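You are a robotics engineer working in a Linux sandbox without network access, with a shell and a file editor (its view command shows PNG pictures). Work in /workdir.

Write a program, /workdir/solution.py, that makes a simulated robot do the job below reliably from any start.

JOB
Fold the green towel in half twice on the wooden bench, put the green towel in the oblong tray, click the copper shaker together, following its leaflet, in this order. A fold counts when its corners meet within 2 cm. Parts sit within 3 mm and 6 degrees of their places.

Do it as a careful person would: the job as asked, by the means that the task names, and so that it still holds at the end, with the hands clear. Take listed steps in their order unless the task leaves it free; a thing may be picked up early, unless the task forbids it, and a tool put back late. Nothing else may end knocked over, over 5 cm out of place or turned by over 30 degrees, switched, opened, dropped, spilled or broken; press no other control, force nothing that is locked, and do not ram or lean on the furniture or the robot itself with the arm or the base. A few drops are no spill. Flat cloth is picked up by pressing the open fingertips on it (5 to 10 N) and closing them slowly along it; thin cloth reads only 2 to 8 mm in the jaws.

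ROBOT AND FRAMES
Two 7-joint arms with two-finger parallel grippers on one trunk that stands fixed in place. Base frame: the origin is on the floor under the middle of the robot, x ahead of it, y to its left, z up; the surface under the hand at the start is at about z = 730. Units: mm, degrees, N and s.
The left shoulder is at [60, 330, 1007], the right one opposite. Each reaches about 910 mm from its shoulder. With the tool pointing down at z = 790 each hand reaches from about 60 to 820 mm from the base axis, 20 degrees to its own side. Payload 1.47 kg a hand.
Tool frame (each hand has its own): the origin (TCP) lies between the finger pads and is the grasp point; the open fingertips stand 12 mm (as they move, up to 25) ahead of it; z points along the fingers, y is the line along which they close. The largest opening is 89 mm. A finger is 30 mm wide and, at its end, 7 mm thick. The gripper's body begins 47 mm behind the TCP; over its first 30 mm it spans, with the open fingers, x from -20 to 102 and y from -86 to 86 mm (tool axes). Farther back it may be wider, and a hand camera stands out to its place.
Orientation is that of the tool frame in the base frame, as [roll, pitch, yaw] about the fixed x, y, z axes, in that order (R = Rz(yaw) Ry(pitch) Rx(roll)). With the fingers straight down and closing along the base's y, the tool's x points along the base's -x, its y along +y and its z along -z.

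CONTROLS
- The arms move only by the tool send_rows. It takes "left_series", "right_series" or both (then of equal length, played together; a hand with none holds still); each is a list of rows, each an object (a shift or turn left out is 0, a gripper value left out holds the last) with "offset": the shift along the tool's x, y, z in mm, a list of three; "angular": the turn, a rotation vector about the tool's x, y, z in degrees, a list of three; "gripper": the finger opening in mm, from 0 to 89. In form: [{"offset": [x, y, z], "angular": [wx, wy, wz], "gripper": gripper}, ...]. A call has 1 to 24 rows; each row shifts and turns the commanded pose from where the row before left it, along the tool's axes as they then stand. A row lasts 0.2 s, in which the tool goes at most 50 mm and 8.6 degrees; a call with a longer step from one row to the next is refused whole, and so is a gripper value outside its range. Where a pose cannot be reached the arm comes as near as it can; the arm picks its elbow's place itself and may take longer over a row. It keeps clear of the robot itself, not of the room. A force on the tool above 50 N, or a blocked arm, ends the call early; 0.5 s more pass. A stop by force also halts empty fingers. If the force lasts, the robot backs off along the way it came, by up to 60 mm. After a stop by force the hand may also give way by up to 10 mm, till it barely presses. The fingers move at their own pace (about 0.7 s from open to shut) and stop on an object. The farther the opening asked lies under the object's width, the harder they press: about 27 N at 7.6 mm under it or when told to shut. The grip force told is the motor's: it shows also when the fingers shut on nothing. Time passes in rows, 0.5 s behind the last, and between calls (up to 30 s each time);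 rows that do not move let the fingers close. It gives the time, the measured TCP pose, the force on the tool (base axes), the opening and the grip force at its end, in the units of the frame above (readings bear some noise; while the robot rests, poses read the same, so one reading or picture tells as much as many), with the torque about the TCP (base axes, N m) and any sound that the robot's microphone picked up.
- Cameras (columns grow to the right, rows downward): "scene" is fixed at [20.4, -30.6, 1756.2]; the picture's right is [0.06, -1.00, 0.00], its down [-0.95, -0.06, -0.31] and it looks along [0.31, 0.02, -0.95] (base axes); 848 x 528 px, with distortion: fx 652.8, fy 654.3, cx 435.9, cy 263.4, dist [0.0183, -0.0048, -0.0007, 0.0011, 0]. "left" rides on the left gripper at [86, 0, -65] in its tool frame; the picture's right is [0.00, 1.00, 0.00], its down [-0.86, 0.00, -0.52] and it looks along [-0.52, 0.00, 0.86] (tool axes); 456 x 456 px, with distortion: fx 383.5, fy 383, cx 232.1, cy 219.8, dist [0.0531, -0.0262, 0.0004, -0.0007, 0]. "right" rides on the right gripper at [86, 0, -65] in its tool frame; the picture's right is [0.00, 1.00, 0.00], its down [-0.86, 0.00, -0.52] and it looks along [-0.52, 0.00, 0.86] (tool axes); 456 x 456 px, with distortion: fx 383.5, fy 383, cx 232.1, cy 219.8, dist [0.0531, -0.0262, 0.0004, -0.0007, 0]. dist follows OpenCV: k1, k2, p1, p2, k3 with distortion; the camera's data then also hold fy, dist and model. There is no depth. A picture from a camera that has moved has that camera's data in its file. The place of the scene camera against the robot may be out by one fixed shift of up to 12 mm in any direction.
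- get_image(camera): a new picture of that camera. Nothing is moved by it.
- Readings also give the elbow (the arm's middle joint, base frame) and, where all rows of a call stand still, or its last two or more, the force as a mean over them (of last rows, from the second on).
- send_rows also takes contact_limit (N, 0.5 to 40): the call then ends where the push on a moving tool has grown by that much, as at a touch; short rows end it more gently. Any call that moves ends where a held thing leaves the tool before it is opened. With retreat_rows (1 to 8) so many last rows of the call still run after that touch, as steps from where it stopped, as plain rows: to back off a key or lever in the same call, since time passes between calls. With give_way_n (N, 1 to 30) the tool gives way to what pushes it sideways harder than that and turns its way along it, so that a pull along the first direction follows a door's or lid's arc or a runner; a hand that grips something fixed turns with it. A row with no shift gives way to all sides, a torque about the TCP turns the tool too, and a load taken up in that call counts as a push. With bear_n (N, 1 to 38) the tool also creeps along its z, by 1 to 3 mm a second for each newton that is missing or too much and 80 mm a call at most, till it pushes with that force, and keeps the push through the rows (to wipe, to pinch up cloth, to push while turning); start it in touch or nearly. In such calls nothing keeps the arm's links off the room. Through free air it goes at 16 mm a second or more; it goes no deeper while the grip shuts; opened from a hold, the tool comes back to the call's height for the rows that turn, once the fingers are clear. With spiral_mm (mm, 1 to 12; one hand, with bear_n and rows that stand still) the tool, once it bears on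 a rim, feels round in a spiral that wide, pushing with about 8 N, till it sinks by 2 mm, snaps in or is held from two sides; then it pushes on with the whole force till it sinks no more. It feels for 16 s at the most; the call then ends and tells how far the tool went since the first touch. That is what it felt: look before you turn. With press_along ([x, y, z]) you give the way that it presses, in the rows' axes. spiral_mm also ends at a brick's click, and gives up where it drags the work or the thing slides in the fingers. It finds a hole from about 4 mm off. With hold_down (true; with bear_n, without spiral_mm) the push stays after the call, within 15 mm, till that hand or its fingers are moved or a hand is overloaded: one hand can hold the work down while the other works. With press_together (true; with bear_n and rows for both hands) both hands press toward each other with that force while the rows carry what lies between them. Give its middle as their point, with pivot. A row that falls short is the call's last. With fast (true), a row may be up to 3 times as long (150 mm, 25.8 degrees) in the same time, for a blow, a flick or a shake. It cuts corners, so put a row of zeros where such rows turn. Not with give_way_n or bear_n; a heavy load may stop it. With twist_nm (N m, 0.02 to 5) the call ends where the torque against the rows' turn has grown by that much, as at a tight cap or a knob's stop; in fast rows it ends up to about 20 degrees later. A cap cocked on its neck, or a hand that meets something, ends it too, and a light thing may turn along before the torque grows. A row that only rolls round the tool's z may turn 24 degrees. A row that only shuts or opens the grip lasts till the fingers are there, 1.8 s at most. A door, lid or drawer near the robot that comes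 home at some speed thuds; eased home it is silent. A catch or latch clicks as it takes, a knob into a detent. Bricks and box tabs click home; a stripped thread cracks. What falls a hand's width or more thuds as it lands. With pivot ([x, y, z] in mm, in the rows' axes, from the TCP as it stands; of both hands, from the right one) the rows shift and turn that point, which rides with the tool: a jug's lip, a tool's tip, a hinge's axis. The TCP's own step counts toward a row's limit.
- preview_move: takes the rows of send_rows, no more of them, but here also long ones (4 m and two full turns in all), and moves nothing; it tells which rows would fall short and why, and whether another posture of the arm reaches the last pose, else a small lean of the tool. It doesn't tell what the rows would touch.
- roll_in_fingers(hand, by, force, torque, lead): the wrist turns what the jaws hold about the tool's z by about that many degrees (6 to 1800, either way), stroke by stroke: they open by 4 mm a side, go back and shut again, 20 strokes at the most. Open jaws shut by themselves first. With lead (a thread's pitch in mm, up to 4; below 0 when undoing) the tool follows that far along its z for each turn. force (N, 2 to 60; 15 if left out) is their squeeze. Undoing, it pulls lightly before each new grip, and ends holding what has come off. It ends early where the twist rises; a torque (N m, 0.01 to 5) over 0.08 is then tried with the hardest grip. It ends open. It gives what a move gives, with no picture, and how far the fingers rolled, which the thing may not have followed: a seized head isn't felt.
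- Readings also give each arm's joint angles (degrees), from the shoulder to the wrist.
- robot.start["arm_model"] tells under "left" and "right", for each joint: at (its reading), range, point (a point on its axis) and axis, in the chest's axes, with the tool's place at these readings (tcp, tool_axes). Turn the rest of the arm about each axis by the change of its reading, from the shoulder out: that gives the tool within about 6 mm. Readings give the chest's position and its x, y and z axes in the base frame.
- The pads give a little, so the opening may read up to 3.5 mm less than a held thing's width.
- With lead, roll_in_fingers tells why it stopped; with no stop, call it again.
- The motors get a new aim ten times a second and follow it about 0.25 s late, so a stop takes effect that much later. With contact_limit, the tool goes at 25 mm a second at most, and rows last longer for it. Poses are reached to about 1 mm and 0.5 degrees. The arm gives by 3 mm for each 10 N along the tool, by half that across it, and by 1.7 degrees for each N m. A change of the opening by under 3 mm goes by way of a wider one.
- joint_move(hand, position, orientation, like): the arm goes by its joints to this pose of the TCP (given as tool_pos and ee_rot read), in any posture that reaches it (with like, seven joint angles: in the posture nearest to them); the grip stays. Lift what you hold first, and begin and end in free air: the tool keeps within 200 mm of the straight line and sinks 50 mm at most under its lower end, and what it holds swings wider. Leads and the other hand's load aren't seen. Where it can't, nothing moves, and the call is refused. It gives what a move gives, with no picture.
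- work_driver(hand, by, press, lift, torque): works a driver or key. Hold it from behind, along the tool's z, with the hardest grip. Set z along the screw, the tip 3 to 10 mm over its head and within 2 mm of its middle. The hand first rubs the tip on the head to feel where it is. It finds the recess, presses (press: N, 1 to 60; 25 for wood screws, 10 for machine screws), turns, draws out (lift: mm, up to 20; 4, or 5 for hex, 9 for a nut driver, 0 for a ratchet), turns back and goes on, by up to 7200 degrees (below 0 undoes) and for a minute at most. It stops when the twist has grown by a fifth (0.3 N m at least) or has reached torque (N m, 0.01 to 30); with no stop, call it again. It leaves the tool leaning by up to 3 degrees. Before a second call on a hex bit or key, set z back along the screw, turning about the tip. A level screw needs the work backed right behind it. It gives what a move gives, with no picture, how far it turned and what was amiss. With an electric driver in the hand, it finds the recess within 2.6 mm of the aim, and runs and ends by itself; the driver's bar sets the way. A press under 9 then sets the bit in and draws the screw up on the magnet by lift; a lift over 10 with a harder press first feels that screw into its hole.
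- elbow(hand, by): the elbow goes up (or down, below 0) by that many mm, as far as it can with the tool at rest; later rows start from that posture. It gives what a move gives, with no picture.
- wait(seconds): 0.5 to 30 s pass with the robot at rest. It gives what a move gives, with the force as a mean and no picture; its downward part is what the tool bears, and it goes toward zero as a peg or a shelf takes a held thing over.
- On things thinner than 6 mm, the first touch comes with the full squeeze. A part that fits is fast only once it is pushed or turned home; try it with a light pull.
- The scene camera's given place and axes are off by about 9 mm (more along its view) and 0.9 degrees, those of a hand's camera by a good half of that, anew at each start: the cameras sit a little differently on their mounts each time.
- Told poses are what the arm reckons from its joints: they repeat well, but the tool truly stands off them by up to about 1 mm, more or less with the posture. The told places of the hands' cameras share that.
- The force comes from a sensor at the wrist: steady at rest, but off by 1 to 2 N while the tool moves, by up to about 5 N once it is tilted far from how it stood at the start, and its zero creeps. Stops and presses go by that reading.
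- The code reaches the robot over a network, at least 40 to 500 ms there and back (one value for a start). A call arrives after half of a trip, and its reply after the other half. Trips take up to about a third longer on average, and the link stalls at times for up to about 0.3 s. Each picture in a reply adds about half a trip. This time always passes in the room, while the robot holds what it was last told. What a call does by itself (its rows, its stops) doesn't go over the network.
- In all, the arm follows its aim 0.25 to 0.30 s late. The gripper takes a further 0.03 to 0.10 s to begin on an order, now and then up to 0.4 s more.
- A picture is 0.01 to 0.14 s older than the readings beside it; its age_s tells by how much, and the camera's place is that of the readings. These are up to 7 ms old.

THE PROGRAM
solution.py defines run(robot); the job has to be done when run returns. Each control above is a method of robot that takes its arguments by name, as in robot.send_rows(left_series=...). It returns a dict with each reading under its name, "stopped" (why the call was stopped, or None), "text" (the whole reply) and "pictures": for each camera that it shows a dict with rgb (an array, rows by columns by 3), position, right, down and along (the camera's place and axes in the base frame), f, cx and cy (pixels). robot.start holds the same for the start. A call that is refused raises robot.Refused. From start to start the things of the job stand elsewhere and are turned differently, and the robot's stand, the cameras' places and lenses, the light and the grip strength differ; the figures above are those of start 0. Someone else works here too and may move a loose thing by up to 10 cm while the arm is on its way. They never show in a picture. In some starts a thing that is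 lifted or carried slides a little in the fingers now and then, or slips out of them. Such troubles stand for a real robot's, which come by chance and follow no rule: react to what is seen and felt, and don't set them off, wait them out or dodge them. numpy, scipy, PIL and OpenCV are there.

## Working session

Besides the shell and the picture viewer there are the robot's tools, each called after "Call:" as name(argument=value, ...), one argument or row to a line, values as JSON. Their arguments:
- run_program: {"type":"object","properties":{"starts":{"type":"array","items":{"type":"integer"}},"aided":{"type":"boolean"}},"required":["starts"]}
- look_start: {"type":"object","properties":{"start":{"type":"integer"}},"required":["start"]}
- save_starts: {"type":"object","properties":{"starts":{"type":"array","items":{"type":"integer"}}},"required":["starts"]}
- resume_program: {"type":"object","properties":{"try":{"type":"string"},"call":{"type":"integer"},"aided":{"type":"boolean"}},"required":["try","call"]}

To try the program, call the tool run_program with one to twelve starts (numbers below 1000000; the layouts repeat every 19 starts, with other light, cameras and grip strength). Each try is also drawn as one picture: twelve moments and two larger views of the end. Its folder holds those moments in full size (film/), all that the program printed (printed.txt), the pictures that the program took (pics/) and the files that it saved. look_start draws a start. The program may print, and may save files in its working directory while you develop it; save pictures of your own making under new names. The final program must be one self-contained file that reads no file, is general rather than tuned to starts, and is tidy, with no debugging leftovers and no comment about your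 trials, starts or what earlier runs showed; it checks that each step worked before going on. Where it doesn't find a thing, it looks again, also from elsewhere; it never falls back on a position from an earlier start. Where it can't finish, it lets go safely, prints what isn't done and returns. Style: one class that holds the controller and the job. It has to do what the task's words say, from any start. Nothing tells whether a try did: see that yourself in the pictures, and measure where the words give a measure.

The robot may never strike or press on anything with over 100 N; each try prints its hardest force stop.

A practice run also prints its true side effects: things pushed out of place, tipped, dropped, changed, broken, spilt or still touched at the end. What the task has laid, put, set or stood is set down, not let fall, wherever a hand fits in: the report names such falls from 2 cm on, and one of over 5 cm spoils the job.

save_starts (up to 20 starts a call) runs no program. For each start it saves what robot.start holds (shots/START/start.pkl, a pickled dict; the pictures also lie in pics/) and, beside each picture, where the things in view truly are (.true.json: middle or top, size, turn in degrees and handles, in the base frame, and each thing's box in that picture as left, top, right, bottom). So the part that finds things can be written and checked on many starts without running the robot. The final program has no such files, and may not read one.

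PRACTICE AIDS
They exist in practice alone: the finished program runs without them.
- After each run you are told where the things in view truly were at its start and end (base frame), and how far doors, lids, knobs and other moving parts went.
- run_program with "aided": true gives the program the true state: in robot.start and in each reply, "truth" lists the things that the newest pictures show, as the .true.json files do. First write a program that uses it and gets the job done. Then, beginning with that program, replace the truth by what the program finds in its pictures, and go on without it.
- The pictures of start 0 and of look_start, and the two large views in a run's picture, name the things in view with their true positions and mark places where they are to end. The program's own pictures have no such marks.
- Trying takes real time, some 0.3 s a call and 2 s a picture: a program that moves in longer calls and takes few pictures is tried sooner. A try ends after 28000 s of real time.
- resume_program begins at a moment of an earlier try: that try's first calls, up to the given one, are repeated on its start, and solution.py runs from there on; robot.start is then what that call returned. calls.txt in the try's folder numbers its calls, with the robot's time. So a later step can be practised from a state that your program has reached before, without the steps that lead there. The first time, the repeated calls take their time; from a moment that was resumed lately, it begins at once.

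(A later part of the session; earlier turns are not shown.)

```bash
cd /workdir/dev; cat e_shaker.py f_main.py g_run.py m1.py h_dev.py bd.sh; cat tr.py sm.sh ws.sh
```

```text
    # ------------------------------------------------------------ finding the shaker's parts

    def find_parts(self, top, around):
        """Look for the shaker, built up to `top`, and the parts to come; gives the next one's tilt and bearing."""
        wanted = PARTS[PARTS.index(top):]
        self.places, best, lie = {}, 0.5, (0, 0.0)
        for shift in ((0, 0), (0, 250), (0, -250), (-100, 100)):
            spot = np.asarray(around) + shift
            out = self.azimuth("right", spot)
            views = [make_view(self.view_from_above("right", spot, height, out + turn, slant), self.mount["right"])
                     for height, turn, slant in ((400, -110, 27.0), (480, 0, 0.0), (400, 110, 27.0))]
            if not len(self.leaflet):
                self.leaflet = see_leaflet(views[1], spot)
            self.places = {**see_parts(views, wanted[:1] + wanted[2:], top, spot, 330, 0.5), **self.places}
            for part in wanted[1:2]:
                score, tilt, toward, *place = see_lie(views, part, spot, 330)
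                if score > best:
                    best, lie, self.places[part.name] = score, (tilt, toward), np.array(place)
                self.pt(f"found {best:.2f} {lie} {len(self.places)}", part)
            if top.name in self.places and (best > 0.72 or top == PARTS[-1]):
                break
        return lie

    def overhead(self, part, stacked, heading):
        """The pose that has the right hand's camera straight above the part."""
        p = pose((0, 0), 0, heading, lean(heading, 14.0))
        camera = at_height(self.places[part.name], BENCH_Z + max(outline_rings(part, stacked)[-1, 1] + 190, 255))
        p[:3] = camera - axes(p) @ CAMERA_PLACE
        return p

    def sight(self, part, stacked, heading):
        """Take the part's exact place from overhead; gives that view, or None if the part is no longer there."""
        self.rise(["right"], CLEAR)
        self.swing("right", self.overhead(part, stacked, heading))
        view = self.look("right")
        found = see_parts([view], [part], part if stacked else None, self.places[part.name], 15, 0.6)
        place, share = fit_lip(view, part, (found or self.places)[part.name], part.seat * stacked)
        if share < (0.45 if found else 0.6):
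            self.pt(f"unseen share {share:.2f}", part)
            return None
        self.places[part.name] = place
        self.pt(f"sight share {share:.2f}", part)
        return view

    def is_between_fingers(self, part):
        return bool(see_parts([self.look("right")], [part], None, self.where("right")[:2], 6, 0.35))

    def is_over_shaker(self):
        """Whether the boot's black wall shows where it must if the shaker stands under the right hand."""
        view, here = self.look("right"), self.where("right")
        wall = here[:2] + PARTS[0].size / 2 * direction(here[3] + np.arange(-60, 61, 10)).T
        return sample(view, at_height(wall, BENCH_Z + 12)[None], colour_maps(view)["black"]).mean() > 0.45

    def obstacles(self, top, held=None):
        """Points on the leaflet, on the shaker as built up to `top`, and on the loose parts but the held one."""
        points = [at_height(self.leaflet[::4] + [0.35 * up, 0.0], BENCH_Z + up) for up in range(0, 241, 40)]
        for part in PARTS:
            if part.name in self.places and part != held:
                height = outline_rings(part, part == top)[-1, 1]
                points += [at_height(self.places[part.name] + part.size / 2 * circle(16), BENCH_Z + up)
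                           for up in np.linspace(0, height, 5)]
        return np.concatenate(points)

    # ------------------------------------------------------------ handling the shaker's parts

    def holds(self, part, slack=5.0):
        return abs(self.width("right") - part.size) < slack and self.state["right_grasp_force"] > 5

    def settle(self, p):
        """Bring the right hand to the pose, and once or twice more if it stops beside it."""
        for _ in range(3):
            if not self.move({"right": [(p, None)]}, step=20):
                return False
            if distance(self.where("right"), p) < 0.6:
                break
        return True

    def lower(self, p, step=2.0, force=4.0):
        """Take the right hand gently toward the pose; True if it meets something on the way."""
        before = self.state["right_force"][2]
        free = self.move({"right": [(p, None)]}, step=step, contact_limit=force)
        return not free or self.state["right_force"][2] - before > 2.5

    def pick(self, part, grasp, upright):
        """Come down to the pose and grip the part; False if it is not in the hand then."""
        self.move({"right": [(pose(grasp, BENCH_Z + CLEAR, grasp[3], grasp[4:]), part.size + 18)]})
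        if self.lower(shifted(grasp, z=15), 20) or self.lower(grasp, 5) or not self.settle(grasp):
            return False
        if upright and not self.is_between_fingers(part):
            return False
        self.move({"right": [(self.where("right"), part.size + gap) for gap in (4, -20, -20)]})
        self.pt(f"gripped w{self.width('right')}", part)
        return self.holds(part, 5.0 if upright else 13.0)

    def let_go(self, part):
        """Open the right hand a little wider than the part and take it straight up."""
        self.grip(["right"], part.size + 18)
        self.rise(["right"], CLEAR)

    def choose_grasp(self, part, top, failed):
        """The upright grasp with most room at the part and at the shaker, and that room."""
        here, there, points = self.places[part.name], self.places[top.name], self.obstacles(top, part)
        out, z = self.azimuth("right", (here + there) / 2), BENCH_Z + part.hold + tips(part.size)

        def merit(heading):
            gaps = (room(pose(here, z, heading), part.size + 18, points),
                    room(pose(there, z + part.seat, heading), part.size + 18, self.obstacles(top, top)))
            wrist = min(distance(place - 100 * direction(heading), self.shoulder["right"]) for place in (here, there))
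            tried = sum(abs(wrap(heading - other, 180)) < 30 for other in failed)
            return 4 * min(*gaps, 8) + 2 * min(*gaps, 30) + min(wrist, 220) / 2 - 20 * tried - abs(heading - out) / 15

        for heading in sorted(out + np.arange(-140, 141, 10), key=merit, reverse=True) + [out]:
            if all(self.posture("right", self.overhead(thing, thing == top, heading))[1] < 2 for thing in (part, top)):
                break
        return pose(here, z, heading), room(pose(here, z, heading), part.size + 18, points)

    def stand_aside(self, part, top, tilt, toward, clearing):
        """Set a fallen or hemmed-in part down in the clear, turned as far toward upright as the hand can.

        The hand takes it with the camera dipped and sets it down with the camera raised, pointing across
        the arm, which keeps the wrist off the bench. Gives the bearing of its top, should it still lie.
        """
        here, points = self.places[part.name], self.obstacles(top, part)
        out, opening = self.azimuth("right", here), part.size + 18
        headings = toward + np.array([0, -20, 20, 180, 160, 200]) if tilt % 180 else out + np.arange(-150, 151, 15)
        wanted = max((tilt - rest for rest in (0,) + part.rests if 0 < tilt - rest <= 100), default=min(tilt, 100))
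        plans = []
        for heading in headings:
            askew = abs(wrap(heading - toward)) if tilt % 180 else 0.0
            for dip in (0, 14, 21, 28):
                turn = wanted if askew < 90 and dip + RAISE >= wanted else 0
                grasp = waist_grasp(part, tilt, here, heading, -dip)
                gap = room(grasp, opening, points)
                cost = dip / 4 + abs(wrap(askew, 180)) / 2 + abs(wrap(heading - out)) / 30
                if abs(wrap(heading - out)) < 165:
                    plans.append((5 * min(gap, 5) + min(gap, 20) + turn / 3 - cost, grasp, dip, turn, askew > 90))
        plans.sort(key=lambda plan: -plan[0])
        _, grasp, dip, turn, backward = next((p for p in plans if self.posture("right", p[1])[1] < 2), plans[0])
        rests = [waist_grasp(part, tilt - turn, spot, self.azimuth("right", spot) - 85, turn - dip)
                 for spot in clearing + [(x, y) for y in (-100, -50, 0, 50) for x in (-40, 20)]]
        rest = max(rests, key=lambda p: min(room(p, opening, points), 40)
                   - abs(distance(p, self.shoulder["right"]) - 530) / 5)
        DBG("aside", tilt, toward, grasp[3], dip, turn, room(grasp, opening, points), rest[:3])

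        self.rise(["right"])
        self.swing("right", pose(grasp, BENCH_Z + 220, grasp[3], grasp[4:]))
        level = grasp[2] + max(outline_rings(top, True)[-1, 1] + 15, 55)
        way = [shifted(grasp, z=8), pose(grasp, level, grasp[3]), pose(rest, level, rest[3]), shifted(rest, z=40)]
        if self.pick(part, grasp, False):
            self.move({"right": [(p, None) for p in way]}, step=20)
            self.pt("turned", part)
            if self.holds(part, 13.0):
                self.lower(shifted(self.where("right"), z=rest[2] - 15 - self.where("right")[2]), 3.0, 3.0)
                self.pt(f"set {self.where('right')[2] - rest[2]:.1f}", part)
        self.let_go(part)
        self.pt("left", part)
        return rest[3] + 180 * backward

    def insert(self, part, top, grasp):
        """Carry the held part over the shaker and lower it into its seat; False if it has not gone in."""
        rim = pose(self.places[top.name] + self.bias(part), grasp[2] + outline_rings(top, True)[-1, 1], grasp[3])
        lifted, high = shifted(grasp, z=55), max(rim[2] + 16, grasp[2] + 55)
        beside = shifted(lifted, unit((rim - grasp)[:2]) * max(distance(grasp, rim) - 90, 0))
        if min(room(p, part.size, self.obstacles(top, part)) for p in np.linspace(lifted, beside, 8)) < 15:
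            beside = lifted
        way = [shifted(grasp, z=8), lifted, beside, pose(beside, high, rim[3]), pose(rim, high, rim[3])]
        way = self.drop(part, way)
        if not (self.move({"right": [(p, None) for p in way]}, step=20) and self.holds(part)):
            return False
        if high > rim[2] + 20 and self.lower(shifted(rim, z=16), 10):
            return False
        if not (self.settle(shifted(rim, z=12)) and self.is_over_shaker()):
            return False
        snaps = self.snaps
        if not (self.lower(shifted(rim, z=-20)) and self.holds(part)):
            return False
        self.pt(f"touch {self.where('right')[2] - rim[2]:.1f}", part, top)
        seated = max(self.where("right")[2], rim[2]) - 4.5
        if self.where("right")[2] > seated and self.snaps == snaps:
            self.move({"right": [(self.where("right"), None)] * 6}, bear_n=9, spiral_mm=4)
            self.pt(f"spiral {self.where('right')[2] - rim[2]:.1f}", part, top)
        return self.snaps > snaps or self.where("right")[2] <= seated and self.holds(part)

    def put_back(self, part, grasp):
        """Set the part down where it came from, if the hand still holds it, and take the hand away."""
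        here = self.where("right")
        if self.holds(part, 13.0) and here[2] > grasp[2] + 2:
            self.move({"right": [(pose(p, max(here[2] + 25, grasp[2] + 60), here[3]), None) for p in (here, grasp)]},
                      step=20)
            if self.holds(part, 13.0) and not self.lower(shifted(grasp, z=20), 10):
                self.lower(shifted(grasp, z=-4))
        self.let_go(part)

    def press_home(self, part, heading, snaps):
        """Press on the part till it snaps, if it is one that does; True if its top then stands where it should."""
        level = BENCH_Z + outline_rings(part, True)[-1, 1] + tips(10)
        p = pose(self.places[part.name], level, heading)
        self.grip(["right"], 10)
        self.move({"right": [(pose(p, BENCH_Z + CLEAR, heading), None)]})
        if self.settle(shifted(p, z=16)) and self.is_over_shaker() and self.lower(shifted(p, z=-6)):
            for force in (18, 28, 36) if part.snaps else (6,):
                self.move({"right": [(self.where("right"), None)] * 10}, bear_n=force)
                if self.snaps > snaps:
                    break
        miss = self.where("right")[2] - level
        self.rise(["right"], CLEAR)
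        self.pt(f"pressed {miss:.1f} snaps {self.snaps - snaps}", part)
        return abs(miss) < 3 and (self.snaps > snaps or not part.snaps)

    # ------------------------------------------------------------ the shaker's steps

    def bring_part(self, part, top, around, clearing):
        """Get the part into its seat on the shaker that is built up to `top`; gives the hand's heading there."""
        failed, stand, lie, laid = [], None, (0, 0.0), None
        for attempt in range(12):
            stand = self.places.get(top.name, stand)
            if attempt or not {part.name, top.name} <= set(self.places):
                lie = self.find_parts(top, around)
            if failed and not lie[0] and distance(self.places.get(part.name, stand), stand) < 6:
                # It has slipped from the fingers and is not on the bench: it may have fallen into its seat.
                self.places[part.name] = self.places.get(top.name, stand)
                if self.sight(part, True, failed[-1]):
                    return failed[-1]
                del self.places[part.name]
            if not {part.name, top.name} <= set(self.places):
                raise RuntimeError(f"the {top.name} and the {part.name} are not both seen")
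            grasp, gap = self.choose_grasp(part, top, failed)
            DBG("grasp", part.name, grasp[3], gap)
            if not lie[0] and gap > 2:
                view = self.sight(top, True, grasp[3]) and self.sight(part, False, grasp[3])
                if view and part.marked not in (None, is_marked(view, part, self.places[part.name])):
                    lie = (180, 0.0)
                else:
                    grasp[:2] = self.places[part.name]
                    if view and self.pick(part, grasp, True) and self.insert(part, top, grasp):
                        self.places[part.name] = self.where("right")[:2]
                        self.let_go(part)
                        return grasp[3]
                    self.put_back(part, grasp)
                    failed.append(grasp[3])
                    continue
            if part.marked is not None and laid is not None:
                # Its outline is the same from both ends: the top is the one toward which it was laid.
                lie = (lie[0], laid + wrap(lie[1] - laid, 180))
            laid = self.stand_aside(part, top, *lie, clearing)
        raise RuntimeError(f"the {part.name} does not go into its place")

    def build_shaker(self, around, clearing):
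        self.park("left")
        self.places = {}
        for top, part in zip(PARTS, PARTS[1:]):
            snaps = self.snaps
            heading = self.bring_part(part, top, around, clearing)
            self.places.pop(top.name, None)
            for attempt in range(3):
                if attempt and not self.sight(part, True, heading):
                    self.find_parts(part, around)
                if top == PARTS[0] or part.name in self.places and self.press_home(part, heading, snaps):
                    break
            else:
                raise RuntimeError(f"the {part.name} does not sit home")

    # ------------------------------------------------------------ the job

    def do(self):
        self.rise(HANDS, 330)
        self.park("right")
        self.park("left")
        middle = self.find_towel()
        self.calibrate("left", middle)
        self.find_tray(middle + [0.0, 330.0])
        self.park("left")
        self.calibrate("right", middle)
        beside = middle - [0.0, 345.0]
        self.find_parts(PARTS[0], beside)
        towel = self.survey_towel("right", middle, 1)
        bench_edge = see_bench_edge(towel)
        towel = self.first_fold(self.tug_free(self.draw_near(towel, bench_edge)))
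        towel = self.second_fold(self.make_room(towel, bench_edge))
        self.left_to_do.pop(0)
        self.lay_in_tray(towel)
        self.left_to_do.pop(0)
        if self.V.get("shaker", 1): self.build_shaker(beside, middle)
        self.left_to_do.pop(0)

    def stand_clear(self):
        """Let go of whatever is held, close above where it rests, and take both hands away."""
        for hand in HANDS:
            if self.state[hand + "_grasp_force"] > 2:
                here = self.where(hand)
                self.move({hand: [(pose(here, BENCH_Z + 8 + tips(self.width(hand)), here[3]), None)]},
                          step=5, contact_limit=4.0)
                self.grip([hand], min(self.width(hand) + 18, OPEN))
        for hand in HANDS:
            self.park(hand)


def run(robot):
    job = Job(robot)
    try:
        job.do()
    except (RuntimeError, robot.Refused) as trouble:
        print(f"Stopped, as {trouble}. Not done: {', '.join(job.left_to_do)}.")
    job.stand_clear()
def run(robot):
    s=Dev(robot); s.V={**VAR.get('all',{}),**VAR.get(s.k,{})}; print(s.k,s.V)
    try: s.do(); print('ALL OK')
    except (RuntimeError,robot.Refused) as e: print('FAIL',e)
    s.stand_clear()

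import time, pickle
class Dev(Job):
    npic=0; ncall=0; t0=time.time()
    def __init__(s,robot):
        s.k=start_id(robot)
        if 'arm_model' not in robot.start: robot.start['arm_model']=ARM
        super().__init__(robot); s.truth={}; s.learn(robot.start)
    def learn(s,reply):
        for t in reply.get('truth') or []: s.truth[t['name']]=t
    def tagof(s):
        import sys
        f=sys._getframe(2); n=[]
        while f and len(n)<2:
            if f.f_code.co_name not in('call','move','swing','picture','look','<listcomp>','<dictcomp>'): n.append(f.f_code.co_name)
            f=f.f_back
        return '<'.join(n)
    def call(s,control,**a):
        tag=s.tagof()
        try: reply=super().call(control,**a)
        except s.robot.Refused as e:
            print('REFUSED',tag,control,str(e)[:300]); raise
        s.learn(reply); s.ncall+=1
        if control=='get_image':
            cam=a['camera']; p=dict(reply['pictures'][cam]); s.npic+=1
            name=f'p{s.npic:03d}_{cam}'
            cv2.imwrite(name+'.png',p.pop('rgb')[...,::-1])
            pickle.dump(dict(cam=p,state={k:v for k,v in s.state.items() if k not in('pictures','truth','arm_model')},truth=dict(s.truth),tag=tag,mount=s.mount[cam]),open(name+'.pkl','wb'))
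            print(f'#{s.ncall} PIC',name,tag)
        elif control!='preview_move':
            hs=[h for h in HANDS if h+'_series' in a or a.get('hand')==h]
            L=reply; I=lambda v:[int(round(x)) for x in v]
            print(f"#{s.ncall} [{tag}] {'' if control=='send_rows' else control}{'B' if 'bear_n' in a else ''} t={L['time_s']}",' | '.join(f"{h[0]} {np.round(s.where(h)[:3],1).tolist()} {I(s.where(h)[3:])} F{L[h+'_force']} w{L[h+'_grip_width']} g{L[h+'_grasp_force']} J{I(L[h+'_joint angles'])} M{L[h+'_moment']}" for h in hs))
            ex=[l for l in L['text'].split('\n') if not l.startswith(("left_","right_","chest","time_s","left joints","right joints"))]
            if ex: print('    !!',' / '.join(ex)[:500])
        return reply
    def corners(s):
        return np.array(s.truth['green towel']['own_corners'],float) if 'green towel' in s.truth else np.zeros((4,3))
    def note(s,tag):
        if 'green towel' not in s.truth: return 0
        if not any(t['name']=='green towel' for t in s.state.get('truth') or []): tag+='(stale)'
        t=s.truth['green towel']; C=s.corners(); d=max(np.linalg.norm(a-b) for a in C for b in C); e=max(distance(a,b) for a in C for b in C)
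        I=lambda v:[int(round(x)) for x in v]
        print('  towel',tag,'NL',I(C[1]),'FL-NL',I(C[0]-C[1]),'NR-NL',I(C[2]-C[1]),'FR-NR',I(C[3]-C[2]),'top',int(t.get('top_z',0)),'open',t['lies_open'],'span',round(d),round(e))
        return d
    def pt(s,tag,*ps):
        o=[]
        for p in ps:
            t=s.truth.get(NAMES[p.name])
            if t: o.append(f"{p.name} {[int(x) for x in t['centre'][:2]+t['foot_top_z']]} t{t['tilt']}"+(f" err{(s.places[p.name]-t['centre'][:2]).round(1).tolist()}" if tag[:2] in('si','su') else ''))
        print('  parts',tag,' | '.join(o))
    V={}; dropped=()
    def bring_part(s,part,top,around,clearing):
        n=s.V.get('tip',{}).get(part.name,0)
        if n:
            if not {part.name,top.name}<=set(s.places): s.find_parts(top,around)
            pts=s.obstacles(top,part); here=s.places[part.name]; out=s.azimuth('right',here); spot=clearing+[0,-70]; az=s.azimuth('right',spot)-85
            g=max((waist_grasp(part,0,here,h,-28) for h in out+np.arange(-120,121,15)),key=lambda p:min(room(p,part.size+18,pts),20)-abs(p[3]-out)/30)
            for i in range(n):
                s.rise(['right']); s.swing('right',pose(g,950,g[3],g[4:])); r=waist_grasp(part,(91,180)[i],spot,az,(63,68)[i])
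                if s.pick(part,g,False):
                    s.move({'right':[(p,None) for p in(shifted(g,z=8),pose(g,900,g[3]),pose(r,900,az),shifted(r,z=40))]},step=20); s.lower(shifted(r,z=-15),3,3)
                s.let_go(part); s.pt('INJECT',part); g=waist_grasp(part,91,np.array(s.truth[NAMES[part.name]]['centre'][:2]),az,-21)
            s.places={}
        return super().bring_part(part,top,around,clearing)
    def drop(s,part,way):
        how=s.V.get('drop',{}).get(part.name)
        if how is None or part.name in s.dropped: return way
        s.dropped+=(part.name,); g=way[0]
        if how==0: pts=[(p,None) for p in way[:2]]+[((way[1]*2+way[2])/3,None),(way[2],89),(way[2],89)]
        else:
            a=pose(g,g[2]+110,g[3],lean(g[3],how)); pts=[(g,None),(pose(g,a[2],g[3]),None),(a,None),(a,89),(a,89)]
        s.move({'right':pts},step=20); s.move({'right':[(s.where('right'),part.size-20)]*6}); s.pt('INJECT',part)
        return [s.where('right')]
    def note_tray(s,t):
        if 'tray' in s.truth: print('  tray err',(t.middle-s.truth['tray']['top'][:2]).round(),round(bearing(t.ahead)-wrap(s.truth['tray']['yaw']+90,180)),s.truth['tray']['top'][:2])
    def bias(s,part): return s.V.get('off',0)*direction(s.k*47+PARTS.index(part)*100)
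def DBG(*a): print('   dbg',*[np.round(x,2) if not isinstance(x,str) else x for x in a])
NAMES=dict(boot='shaker boot',tin='shaker tin',strainer='strainer',dome='shaker dome',cap='shaker cap')
FF=0.8; TWIST=0
#!/bin/bash
cd /workdir/dev; (cat a_geom.py b_vision.py b2_parts.py c_ctrl.py d_towel.py e_shaker.py f_main.py ids_gen.py armgen.py h_dev.py; echo "VAR=$2"; cat $1) > ../solution.py; python3 -m py_compile ../solution.py
python3 lint.py ../solution.py
"""tr.py RUN...: transfer statistics"""
import re,sys,glob,numpy as np
def P(l):
    v=[eval(x) for x in re.findall(r'(?:NL|NR) (\[[^\]]*\])',l)]; NL,FL,NR,FR=map(np.array,v); return FL,NR,NR+FR,int(re.search(r'top (\d+)',l)[1]),int(l.split()[-2])
for r in sys.argv[1:]:
  for d in sorted(glob.glob(f'/workdir/runs/{r}_*')):
    L=open(d+'/log.txt').read().split('\n'); on=False; o=''; w=''
    for l in L:
        if 'slide<lay_in_tray' in l or 'TRANSFER' in l: on=True
        if not on: continue
        if l.startswith('#') and ' w' in l: pw=w; w=re.search(r' w([\d.]+)',l); w=w and w[1]
        if 'dbg try' in l: o+=' '+l.split('try')[1].replace(' ','')
        if not l.startswith('  towel'): continue
        if 'slid' in l: a=P(l); o+=f' s{a[4]}'
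        if 'pinched' in l: o+=' |p'+re.search(r'w\[([\d.]+)',l)[1]
        if 'lifted' in l: o+=' l'+re.search(r'w([\d.]+)',l)[1]
        if 'down' in l: o+=f' d{w}'
        if re.search('TRAY|IRON|FLAT',l): b=P(l); o+=f' {l[8]}{[int(b[k][1]-a[k][1]) for k in (0,2,1)]} z{b[3]} s{b[4]}'.replace(', ',','); a=b
    if o: print(d.split('/')[-1].replace('start',''),o)
#!/bin/bash
# sm.sh RUN regex [starts]: matching log lines, compact
cd /workdir; R=$1; X=$2; shift 2; L="$@"; [ -z "$L" ] && L=$(ls -d runs/${R}_* | sed 's/.*start//')
for k in $L; do echo "== $k"; grep -E "$X" runs/${R}_start$k/log.txt | sed -E 's/, /,/g; s/^ +(towel|dbg|parts) / /; s/ open [0-9.]+//; s/FL-NL |NR-NL |FR-NR |NL //g; s/ top / z/; s/ span / s/; s/ J\[.*//; s/ +/ /g' | cut -c1-${W:-130}; done
#!/bin/bash
# ws.sh RUN: jaw widths at pinches/lifts, rest and inside measures
for d in /workdir/runs/$1_*; do echo -n "${d##*start}: "; grep -oE "towel (pinched|lifted) w[^N]*|dbg (rest|inside) [-0-9.]+|FAIL.*|ALL OK" $d/log.txt | sed 's/towel //; s/inched w//; s/ifted w//; s/dbg //' | tr '\n' ' ' | tr -s ' '; echo; done
```

```bash
cd /workdir/dev; cat b2_parts.py; python3 tr.py 035 032; ./ws.sh 035
```

```text
# ---------------------------------------------------------------- seeing the shaker's parts

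def ramp(value, low, high):
    return np.clip((value - low) / (high - low), 0.0, 1.0).astype(np.float32)


def colour_maps(view):
    """How much each pixel looks like each material, judged against the wood in the same picture."""
    red, yellow, light = chroma(view.rgb, 0.8)
    wood = (red > 0.03) & (red < 0.35) & (yellow > 0.18) & (yellow < 0.55) & (light > 3.9)
    if wood.mean() < 0.01:
        wood[:] = True
    red, yellow, light = (channel - np.median(channel[wood]) for channel in (red, yellow, light))
    grey = ramp(red + yellow, -0.13, -0.28) * ramp(red, -0.38, -0.3)
    return {"copper": ramp(red, 0.08, 0.25),
            "black": ramp(light, -0.55, -0.85) * ramp(red, 0.2, 0.05) * ramp(red, -0.55, -0.4),
            "dyed": ramp(red, -0.3, -0.38),
            "pale": grey * ramp(light, -0.95, -0.7)}


def silhouette(view, rings, places, count=32):
    """Points on the outline of a thing at each of `places`, and the ways out from it, on the bench's plane.

    Each ring is level and has a radius, a height and perhaps an x and y shift from the thing's place.
    """
    normals = circle(count)
    radius, height, shifts = rings[:, 0], rings[:, 1], rings[:, 2:] if rings.shape[1] > 2 else 0.0
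    zoom = (view.position[2] - BENCH_Z) / (view.position[2] - BENCH_Z - height)
    centres = view.position[:2] + (places[:, None] + shifts - view.position[:2]) * zoom[:, None]
    outermost = np.argmax(centres @ normals.T + (radius * zoom)[:, None], axis=1)
    rim = np.take_along_axis(centres, outermost[..., None], 1) + (radius * zoom)[outermost][..., None] * normals
    return rim, normals


def likeness(view, colour, rings, places):
    """For each place, how well the outline of these rings parts the given colour from others, from 0 to 1."""
    rim, normals = silhouette(view, rings, places)
    inner, close, outer = (sample(view, at_height(rim + way * normals, BENCH_Z), colour) for way in (-3.5, -1.0, 2.5))
    core = sample(view, at_height((rim + rim.mean(1, keepdims=True)) / 2, BENCH_Z), colour)
    return np.maximum(np.maximum(inner, close) - outer, 0).mean(1) * (0.8 + 0.2 * core.mean(1))


def fit_lip(view, part, place, foot):
    """`place` moved so that the part's lip falls on its edge in the picture, and the share of it that does."""
    image = cv2.GaussianBlur(view.rgb.astype(np.float32) @ np.float32(part.mix), (0, 0), 0.7)
    rings, ways = np.add(part.lip, (0, foot)), np.arange(-4.0, 4.1, 0.25)
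    for _ in range(3):
        rim, normals = silhouette(view, rings, place[None], 72)
        moved = silhouette(view, rings, place + np.eye(2), 72)[0]
        slopes = np.column_stack([*((moved - rim) * normals).sum(-1), np.ones(72)])
        profiles = sample(view, at_height(rim[0][:, None] + ways[:, None] * normals[:, None], BENCH_Z), image)
        rises = np.maximum(np.gradient(profiles, axis=1), 1e-3)
        weights = (rises / rises.max(1, keepdims=True)) ** 6
        edges = weights @ ways / weights.sum(1)
        trust = ramp(rises.max(1), 0.0, np.median(rises.max(1)) / 2)
        fit = least_squares(lambda x: trust * (slopes @ x - edges), np.zeros(3), loss="cauchy", f_scale=0.4)
        place = place + fit.x[:2]
    return place, np.mean(trust * (np.abs(slopes @ fit.x - edges) < 0.8))


def outline_rings(part, stacked):
    """The rings of the part on the bench, or of all that has its colour once it tops the shaker."""
    if not stacked:
        return np.array(part.rings, float)
    below = PARTS[:PARTS.index(part) + 1]
    return np.concatenate([np.add(other.rings, (0, other.seat)) for other in below if other.colour == part.colour])


def see_parts(views, parts, top, around, span, least):
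    """The places of those `parts` that stand upright within `span` of `around`; `top` tops the shaker."""
    colours = [colour_maps(view) for view in views]
    grid = plan_grid(np.asarray(around) - span, (2 * span, 2 * span), BENCH_Z, min(3.0, span / 12))
    found = {}
    for part in parts:
        rings = outline_rings(part, part == top)
        middles = grid + [0.0, 0.0, rings[-len(part.rings):, 1].mean()]
        likely = sum(sample(view, middles, cv2.blur(colour[part.colour], (61, 61)))
                     for view, colour in zip(views, colours)) > 0.05
        for place in found.values():
            likely &= np.linalg.norm(grid[..., :2] - place, axis=2) > 25 + part.rings[0][0]
        places = grid[likely][:30000, :2]
        if len(places):
            scores = [likeness(view, colour[part.colour], rings, places) for view, colour in zip(views, colours)]
            scores = np.sort(scores, axis=0)[-2:].mean(0)
            DBG(part.name, places[np.argmax(scores)], scores.max())
            if scores.max() > least:
                found[part.name] = places[np.argmax(scores)]
    return found


def fallen_rings(part, tilt, toward):
    """The part as rings of no radius when its top is tipped by `tilt` toward a bearing; the last is its waist."""
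    waist = min(part.hold + 4, part.rings[-1][1] / 2)
    points = [at_height(radius * circle(18), height - waist) for radius, height in part.rings] + [np.zeros((1, 3))]
    x, y, z = Rotation.from_euler("yz", [tilt, toward], degrees=True).apply(np.concatenate(points)).T
    return np.column_stack([0 * z, z - z.min(), x, y])


def waist_grasp(part, tilt, place, heading, pitch):
    """The pose, pitched toward its heading, whose fingertips hold the tipped part by its waist, clear of the bench."""
    lowest = 8 * direction(pitch)[0] + 15 * abs(direction(pitch)[1]) + 2
    p = pose(place, BENCH_Z + max(fallen_rings(part, tilt, 0.0)[-1, 1], lowest), heading, lean(heading, pitch))
    p[:3] -= axes(p)[:, 2] * (tips(part.size) - 8)
    return p


def see_lie(views, part, around, span):
    """How the part most likely lies within `span` of `around`: (likeness, tilt, bearing of its top, x, y)."""
    colours = [colour_maps(view)[part.colour] for view in views]

    def best(places, tilts, bearings):
        choices = []
        for tilt in tilts:
            for toward in bearings if tilt % 180 else [0.0]:
                scores = [likeness(view, colour, fallen_rings(part, tilt, toward), places)
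                          for view, colour in zip(views, colours)]
                scores = np.average(np.sort(scores, axis=0), axis=0, weights=[1, 3, 3])
                choices.append((scores.max(), tilt, toward, *places[np.argmax(scores)]))
        DBG("lie", part.name, *[f"{t}:{max(c[0] for c in choices if c[1] == t):.2f}" for t in tilts])
        return max(choices)

    grid = plan_grid(np.asarray(around) - span, (2 * span, 2 * span), BENCH_Z + part.rings[-1][1] / 3, 3.0)
    filled = cv2.blur(sum(sample(view, grid, colour) for view, colour in zip(views, colours)), (7, 7)) > 1.4
    DBG("filled", filled.sum())
    if not filled.any():
        return 0.0, 0, 0.0, *around
    _, tilt, toward, *place = best(grid[filled][:30000, :2], (0,) + part.rests, np.arange(0.0, 360.0, 15.0))
    places = plan_grid(np.subtract(place, 4), (9, 9), 0.0)[..., :2].reshape(-1, 2)
    return best(places, [tilt], toward + np.arange(-12.0, 13.0, 3.0))


def is_marked(view, part, place):
    """Whether the part's upper face, seen from overhead, has narrow dark marks: holes, or the gap inside a rim."""
    grid = plan_grid(place - 40.0, (80, 80), BENCH_Z + part.rings[-1][1], 0.5)
    light = chroma(sample(view, grid))[2]
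    face = np.linalg.norm(grid[..., :2] - place, axis=2) < 15.0
    dark = cv2.morphologyEx(light, cv2.MORPH_BLACKHAT, disc(6))[face]
    DBG("marks", part.name, np.percentile(dark, [80, 90, 95]))
    return bool(np.percentile(dark, 90) > 0.15)


def see_leaflet(view, around):
    """Points of the bench that the leaflet stands on or hides, beyond `around`."""
    grid = plan_grid(np.asarray(around) - [0.0, 350.0], (400, 700), BENCH_Z, 2.0)
    colours = colour_maps(view)
    paper = (sample(view, grid, colours["pale"] - cv2.dilate(colours["dyed"], disc(5))) > 0.3).astype(np.uint8)
    outlines = cv2.findContours(cv2.morphologyEx(paper, cv2.MORPH_OPEN, disc(1)), cv2.RETR_EXTERNAL,
                                cv2.CHAIN_APPROX_NONE)[0]
    sheets = [line[:, 0] for line in outlines if cv2.contourArea(line) > 1500]
    return np.concatenate([np.zeros((0, 2))] + [grid[line[:, 1], line[:, 0], :2] for line in sheets])


def see_tray(view, around):
    """The tray's middle and axes, found by its dark rim, or None; `left` runs across it."""
    origin, scale, half = np.asarray(around) - 400.0, 2.0, 88
    colours = colour_maps(view)
    dark = sample(view, plan_grid(origin, (800, 800), TRAY_RIM_Z, scale), colours["black"] - 0.5)
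    best = (0.0, 0.0, (0, 0))
    for turn in np.arange(-90.0, 90.0, 1.5):
        beyond = off_tray(SimpleNamespace(middle=np.zeros(2), ahead=direction(turn)),
                          plan_grid((-half * scale,) * 2, (2 * half * scale,) * 2, 0.0, scale)[..., :2])
        template = np.float32(-beyond * np.exp(-(beyond / 3.5) ** 2))
        _, score, _, place = cv2.minMaxLoc(cv2.matchTemplate(dark, template / template.clip(0).sum(), cv2.TM_CCORR))
        best = max(best, (score, turn, place))
    score, turn, place = best
    DBG("tray", score)
    if score < 0.4:
        return None
    return SimpleNamespace(middle=origin + np.add(place, half) * scale, ahead=direction(turn), left=direction(turn + 90))


def off_tray(tray, points):
    """How far these points lie outside the tray's rim; below 0 inside it."""
    offsets = (points - tray.middle) @ np.column_stack([tray.ahead, across(tray.ahead)])
    over = np.abs(offsets) - TRAY_SIZE / 2 + TRAY_CORNER
    return np.linalg.norm(over.clip(0), axis=-1) + over.max(-1).clip(None, 0) - TRAY_CORNER


def see_bench_edge(towel):
    """The x at which the bench ends between the towel and the robot."""
    near = towel.outline[:, 0].min() - 5
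    strip = sample(towel.view, plan_grid((near - 120, towel.middle[1] - 120), (120, 240), BENCH_Z))
    profile = np.log(np.median(strip, axis=0)[::-1] + 6.0)
    return near + 5 - np.argmax(np.append(np.abs(profile - profile[0]).max(1) > 0.25, True))
035_0  s13 |p8.0 l7.2 d7.2 T[9,11,11] z777 s15
035_12  s11 |p9.2 l7.1 d7.1 T[5,4,9] z773 s11
035_13  s9 |p10.5 l10.0 d10.0 T[9,19,23] z768 s27
035_16  s23 |p8.3 l5.1 d5.1 T[4,9,11] z779 s16
035_3  s12 |p11.2 l6.8 d6.8 T[10,9,7] z770 s9
035_5  s10 |p10.5 l9.9 d9.9 T[11,16,15] z778 s16
035_7  s12 |p9.2 l6.4 d6.8 T[5,4,3] z769 s15
032_1  s14 |p6.7 l5.6 d5.6 T[3,4,-2] z775 s14 I[0,1,-5] z770 s15 F[1,7,29] z763 s25
032_11  s13 |p9.0 l7.7 d7.7 T[6,6,4] z760 s15 I[1,1,-1] z758 s15 F[0,3,11] z756 s18
032_17  s15 |p7.6 l7.2 d7.2 T[12,11,12] z760 s8 I[0,1,1] z758 s7 F[0,0,0] z755 s7
032_18  s11 |p11.6 l10.8 d10.8 T[6,4,4] z771 s8 I[0,-1,2] z768 s7 F[1,1,3] z765 s7
032_2  s14 |p8.8 l7.6 d7.6 T[3,2,0] z767 s13 I[-3,-11,-37] z779 s32 F[2,2,29] z763 s19
032_4  s14 |p12.0 l10.4 d10.8 T[14,14,16] z766 s17 I[1,2,1] z760 s17 F[0,1,1] z759 s18
032_6  s15 |p7.0 l7.0 d7.4 T[19,20,14] z765 s13 I[0,1,2] z761 s15 F[0,0,5] z756 s18
032_8  s10 |p12.8 l12.1 d12.1 T[4,7,7] z768 s9 I[1,0,2] z767 s8 F[0,1,5] z763 s12
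032_9  s10 |p8.8 l7.1 d7.1 T[8,7,5] z764 s9 I[0,0,0] z764 s9 F[2,3,5] z755 s12
0: p[3.2, 3.6] p[7.2] rest 62.94 rest 37.34 p[8.0] l7.2 inside -10.47 ALL OK 
10: p[4.3] p[4.0, 4.3] FAIL the corners of the first fold do not meet 
12: p[2.8, 3.2] p[6.4] rest 52.09 rest 83.45 p[9.2] l7.1 inside -15.08 ALL OK 
13: p[5.2, 4.5] p[8.5] rest 999 rest 94.05 p[10.5] l10.0 inside 1.8 ALL OK 
16: p[2.9, 2.9] p[10.9] p[3.5] rest 65.55 rest 45.49 p[8.3] l5.1 inside -22.0 ALL OK 
3: p[3.3, 4.4] p[6.8] rest 57.0 rest 47.41 p[11.2] l6.8 inside -15.96 ALL OK 
5: p[2.7, 2.7] p[4.4] rest 68.73 rest 51.61 p[10.5] l9.9 inside -16.63 ALL OK 
7: p[4.4, 4.0] p[6.0] rest 73.6 rest 39.81 p[9.2] l6.4 inside -13.39 ALL OK 
```

```bash
cd /workdir/dev; ./sm.sh 035 'towel|dbg|FAIL|tray err' 10 13 | grep -v '^#' | head -90
```

```text
== 10
 tray 0.67
 tray err [ 0. -1.] -1 [432.0,408.0]
 boot [ 480.3 -191.52] 0.96
 strainer [ 348.3 -188.52] 0.94
 dome [ 570.3 -260.52] 0.94
 cap [ 282.3 -278.52] 0.9
 filled 1290
 lie tin 0:0.97 86:0.33 180:0.60
 lie tin 0:0.97
 pull -109.78 -10.0 -4.42 [ -0.56 -21.41]
 slid [ -1. -21.] [315,299,731] [287,14,2] [-6,-420,0] [298,15,1] z737 s524 524
 free -0.9
 pinched w[4.3] [315,299,731] [287,15,2] [5,-422,0] [275,27,7] z746 s520 520
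 tug 0 -0.3 [315,299,731] [287,15,2] [4,-422,0] [274,28,8] z749 s521 521
 tug 5 -0.1 [315,299,731] [287,17,2] [4,-421,0] [279,26,14] z755 s521 521
 tug 10 -0.3 [315,300,731] [288,18,1] [4,-421,0] [278,24,13] z754 s523 523
 tug 15 1.2 [314,300,731] [288,18,0] [4,-420,0] [280,23,12] z754 s522 522
 tug 20 2.8 [316,301,731] [286,18,0] [2,-419,0] [283,22,13] z754 s521 521
 tug 25 4.6 [318,302,731] [284,18,0] [0,-419,0] [283,22,13] z754 s521 521
 tug 30 7.2 [320,303,731] [281,18,0] [-3,-419,0] [285,20,12] z754 s521 521
 tug 35 11.4 [322,303,731] [276,18,0] [-5,-418,0] [284,18,14] z754 s519 519
 tug 40 15.6 [323,304,731] [274,17,0] [-6,-419,0] [284,17,14] z755 s518 518
 tug 45 20.7 [325,304,731] [272,18,0] [-9,-419,0] [286,17,13] z755 s520 520
 tug 50 25.9 [328,305,731] [269,18,0] [-12,-418,0] [287,15,11] z755 s519 519
 tug 55 31.1 [331,306,731] [265,18,0] [-15,-419,0] [286,15,14] z756 s519 519
 tug 60 -0.1 [348,277,731] [288,-44,0] [-27,-419,0] [270,-10,4] z749 s493 493
 down [348,277,731] [288,-44,0] [-27,-419,0] [271,-10,3] z749 s494 494
 opened [348,277,731] [288,-44,0] [-27,-419,0] [280,-18,0] z745 s505 505
 freed [363,239,731] [290,-35,0] [-3,-407,0] [265,-28,0] z757 s508 508
 tray 0.7
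 tray err [0. 0.] -1 [420.0,457.0]
 free 108.85
 pinched w[4.0,4.3] [365,239,731] [280,-53,16] [-6,-407,0] [268,-13,0] z757 s495 495
 over [361,239,731] [67,-10,51] [-1,-407,0] [66,10,48] z788 s407 407
 down [361,239,731] [56,-7,14] [-2,-407,0] [48,1,7] z762 s409 409
 opened [361,239,731] [7,6,11] [-1,-407,0] [52,33,3] z762 s413 413
 FOLD1 [363,239,731] [6,6,9] [-2,-409,0] [-7,41,22] z765 s415 415
 sides [290.37 267.75 411.1 ] [142.41 161.01 390.38]
FAIL the corners of the first fold do not meet
== 13
 tray 0.78
 tray err [ 3. -1.] 0 [557.0,325.0]
 boot [ 617.97 -304.76] 0.99
 strainer [ 518.97 -364.76] 0.98
 dome [ 737.97 -313.76] 0.95
 cap [ 449.97 -400.76] 0.95
 filled 1854
 lie tin 0:0.94 86:0.43 180:0.61
 lie tin 0:0.96
 pull 13.26 -1.0 17.63 [-13.25 0.46]
 slid [-13. 0.] [457,206,731] [300,-5,0] [-14,-420,0] [300,-8,1] z732 s520 520
 free 19.21
 pinched w[5.2,4.5] [462,209,731] [279,-18,13] [-16,-423,0] [282,9,12] z747 s501 501
 over [444,209,731] [66,-7,49] [-15,-423,0] [80,15,52] z790 s427 424
 down [443,209,731] [44,-3,13] [-12,-422,0] [54,12,13] z751 s423 423
 opened [443,209,731] [0,0,10] [-13,-422,0] [3,8,10] z748 s422 422
 FOLD1 [444,209,731] [-3,-1,6] [-12,-422,0] [1,7,5] z745 s422 422
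 sides [297.11 298.14 416.35] [147.22 145.67 420.12]
 room [0. 0.] 49.0 49.0
 pinched w[8.5] [442,205,731] [-2,0,6] [5,-414,4] [7,15,29] z764 s414 414
 rest 999 [0. 0.] 6.5
 rest 94.05
 lifted [443,207,731] [-3,0,6] [8,-346,55] [0,7,28] z814 s350 346
 down [443,210,731] [-3,0,2] [8,-63,12] [4,-1,8] z766 s68 66
 opened [443,210,731] [-3,0,2] [3,-8,15] [1,7,-11] z763 s17 10
 FOLD2 [446,206,731] [-3,0,2] [2,-4,7] [1,3,-4] z762 s8 6
 sides [147.22 145.67 210.06] [153.01 154.03 207.62]
 tray 0.74
 tray err [ 1. -1.] 0 [557.0,325.0]
 slid [ 37. -65.] [448,-37,731] [0,-4,2] [4,2,7] [-4,0,-4] z762 s9 7
 pinched w[10.5] [456,-45,731] [0,-3,2] [4,0,6] [-4,2,-3] z766 s7 5
 lifted w10.0 [453,-50,731] [-1,-2,4] [4,14,5] [-4,0,-2] z806 s17 17
 down [463,229,754] [-3,5,-5] [3,24,-11] [-3,-3,-2] z777 s27 24
 opened [463,229,754] [-3,5,-5] [3,25,-10] [-3,-4,-3] z768 s27 25
 TRAY [463,229,754] [-3,5,-5] [3,25,-10] [-3,-4,-3] z768 s27 25
 tray 0.74
 tray err [ 1. -1.] 0 [557.0,325.0]
 inside 1.8 [182.33 202.09 172.01] 0.26
 boot [ 617.97 -304.76] 1.0
 strainer [ 518.97 -364.76] 0.99
 dome [ 737.97 -313.76] 0.96
 cap [ 449.97 -400.76] 0.95
 filled 1837
 lie tin 0:0.95 86:0.47 180:0.61
 lie tin 0:0.96
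 grasp tin -3.52 46.39
 boot [ 615.47 -304.76] 0.99
 tin [ 641.97 -428.26] 1.0
 marks tin [0.16 0.3 0.37]
```

```bash
cd /workdir; grep PIC runs/035_start13/log.txt | head -30 | tr '\n' ';'; echo; grep PIC runs/035_start10/log.txt | tr '\n' ';'; cat dev/crop.py
```

```text
#4 PIC p001_scene find_towel<do;#6 PIC p002_left view_from_above<calibrate;#8 PIC p003_left view_from_above<calibrate;#10 PIC p004_left view_from_above<calibrate;#12 PIC p005_left view_from_above<find_tray;#15 PIC p006_right view_from_above<calibrate;#17 PIC p007_right view_from_above<calibrate;#19 PIC p008_right view_from_above<calibrate;#21 PIC p009_right view_from_above<find_parts;#23 PIC p010_right view_from_above<find_parts;#25 PIC p011_right view_from_above<find_parts;#27 PIC p012_right view_from_above<survey_towel;#37 PIC p013_right view_from_above<survey_towel;#44 PIC p014_left sight_corner<first_fold;#45 PIC p015_right sight_corner<first_fold;#56 PIC p016_left view_from_above<survey_towel;#61 PIC p017_scene sight_corner<second_fold;#63 PIC p018_scene second_fold<do;#64 PIC p019_left second_fold<do;#83 PIC p020_left view_from_above<survey_towel;#85 PIC p021_left view_from_above<find_tray;#94 PIC p022_left view_from_above<survey_towel;#107 PIC p023_left view_from_above<survey_towel;#109 PIC p024_left view_from_above<find_tray;#113 PIC p025_right view_from_above<find_parts;#115 PIC p026_right view_from_above<find_parts;#117 PIC p027_right view_from_above<find_parts;#119 PIC p028_right sight<bring_part;#122 PIC p029_right sight<bring_part;#127 PIC p030_right is_between_fingers<pick;
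#4 PIC p001_scene find_towel<do;#6 PIC p002_left view_from_above<calibrate;#8 PIC p003_left view_from_above<calibrate;#10 PIC p004_left view_from_above<calibrate;#12 PIC p005_left view_from_above<find_tray;#15 PIC p006_right view_from_above<calibrate;#17 PIC p007_right view_from_above<calibrate;#19 PIC p008_right view_from_above<calibrate;#21 PIC p009_right view_from_above<find_parts;#23 PIC p010_right view_from_above<find_parts;#25 PIC p011_right view_from_above<find_parts;#27 PIC p012_right view_from_above<survey_towel;#37 PIC p013_right view_from_above<survey_towel;#64 PIC p014_right view_from_above<survey_towel;#72 PIC p015_right view_from_above<survey_towel;#76 PIC p016_left view_from_above<find_tray;#83 PIC p017_left sight_corner<first_fold;#84 PIC p018_right sight_corner<first_fold;#95 PIC p019_left view_from_above<survey_towel;import sys,pickle,cv2,numpy as np
exec(''.join(open('/workdir/dev/'+f).read() for f in('a_geom.py','b_vision.py')))
def crop(f,W=300,R=170,hand=None):
    im=cv2.imread(f); r=pickle.load(open(f[:-3]+'pkl','rb'))
    if 'scene' in f:
        r['cam']['rgb']=im; v=make_view(r['cam']); c=np.array(r['truth']['green towel']['centre'],float)
        if hand: c=(c+2*np.array(min((r['state'][h+'_tool_pos'] for h in HANDS),key=lambda p:np.linalg.norm(p-c))))/3-[0,0,20]
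        px=project(v,c); z=W/2/(v.matrix[0,0]*R/((c-v.position)@v.frame[:,2]))
        im=cv2.warpAffine(im,np.array([[z,0,W/2-z*px[0]],[0,z,W/2-z*px[1]]]),(W,W),flags=cv2.INTER_CUBIC)
    else: im=cv2.resize(im,(W,W),interpolation=cv2.INTER_AREA)
    im=cv2.convertScaleAbs(im,alpha=min(2,200/np.percentile(im,97)))
    cv2.putText(im,f.split('start')[1][:-4],(3,12),0,.4,(0,255,255),1); return im
if __name__=='__main__':
    cols,W,R=map(int,sys.argv[1:4]); ims=[crop(f,W,R,True) for f in sys.argv[4:]]
    while len(ims)%cols: ims.append(0*ims[0])
    cv2.imwrite('/workdir/my/a.png',np.vstack([np.hstack(ims[k:k+cols]) for k in range(0,len(ims),cols)]))
```

```bash
cd /workdir; python3 dev/crop.py 4 400 170 runs/035_start10/p013_right.png runs/035_start10/p014_right.png runs/035_start10/p015_right.png runs/035_start10/p019_left.png runs/035_start13/p020_left.png runs/035_start13/p022_left.png runs/035_start13/p023_left.png runs/035_start13/p019_left.png
```

```text
(no output)
```

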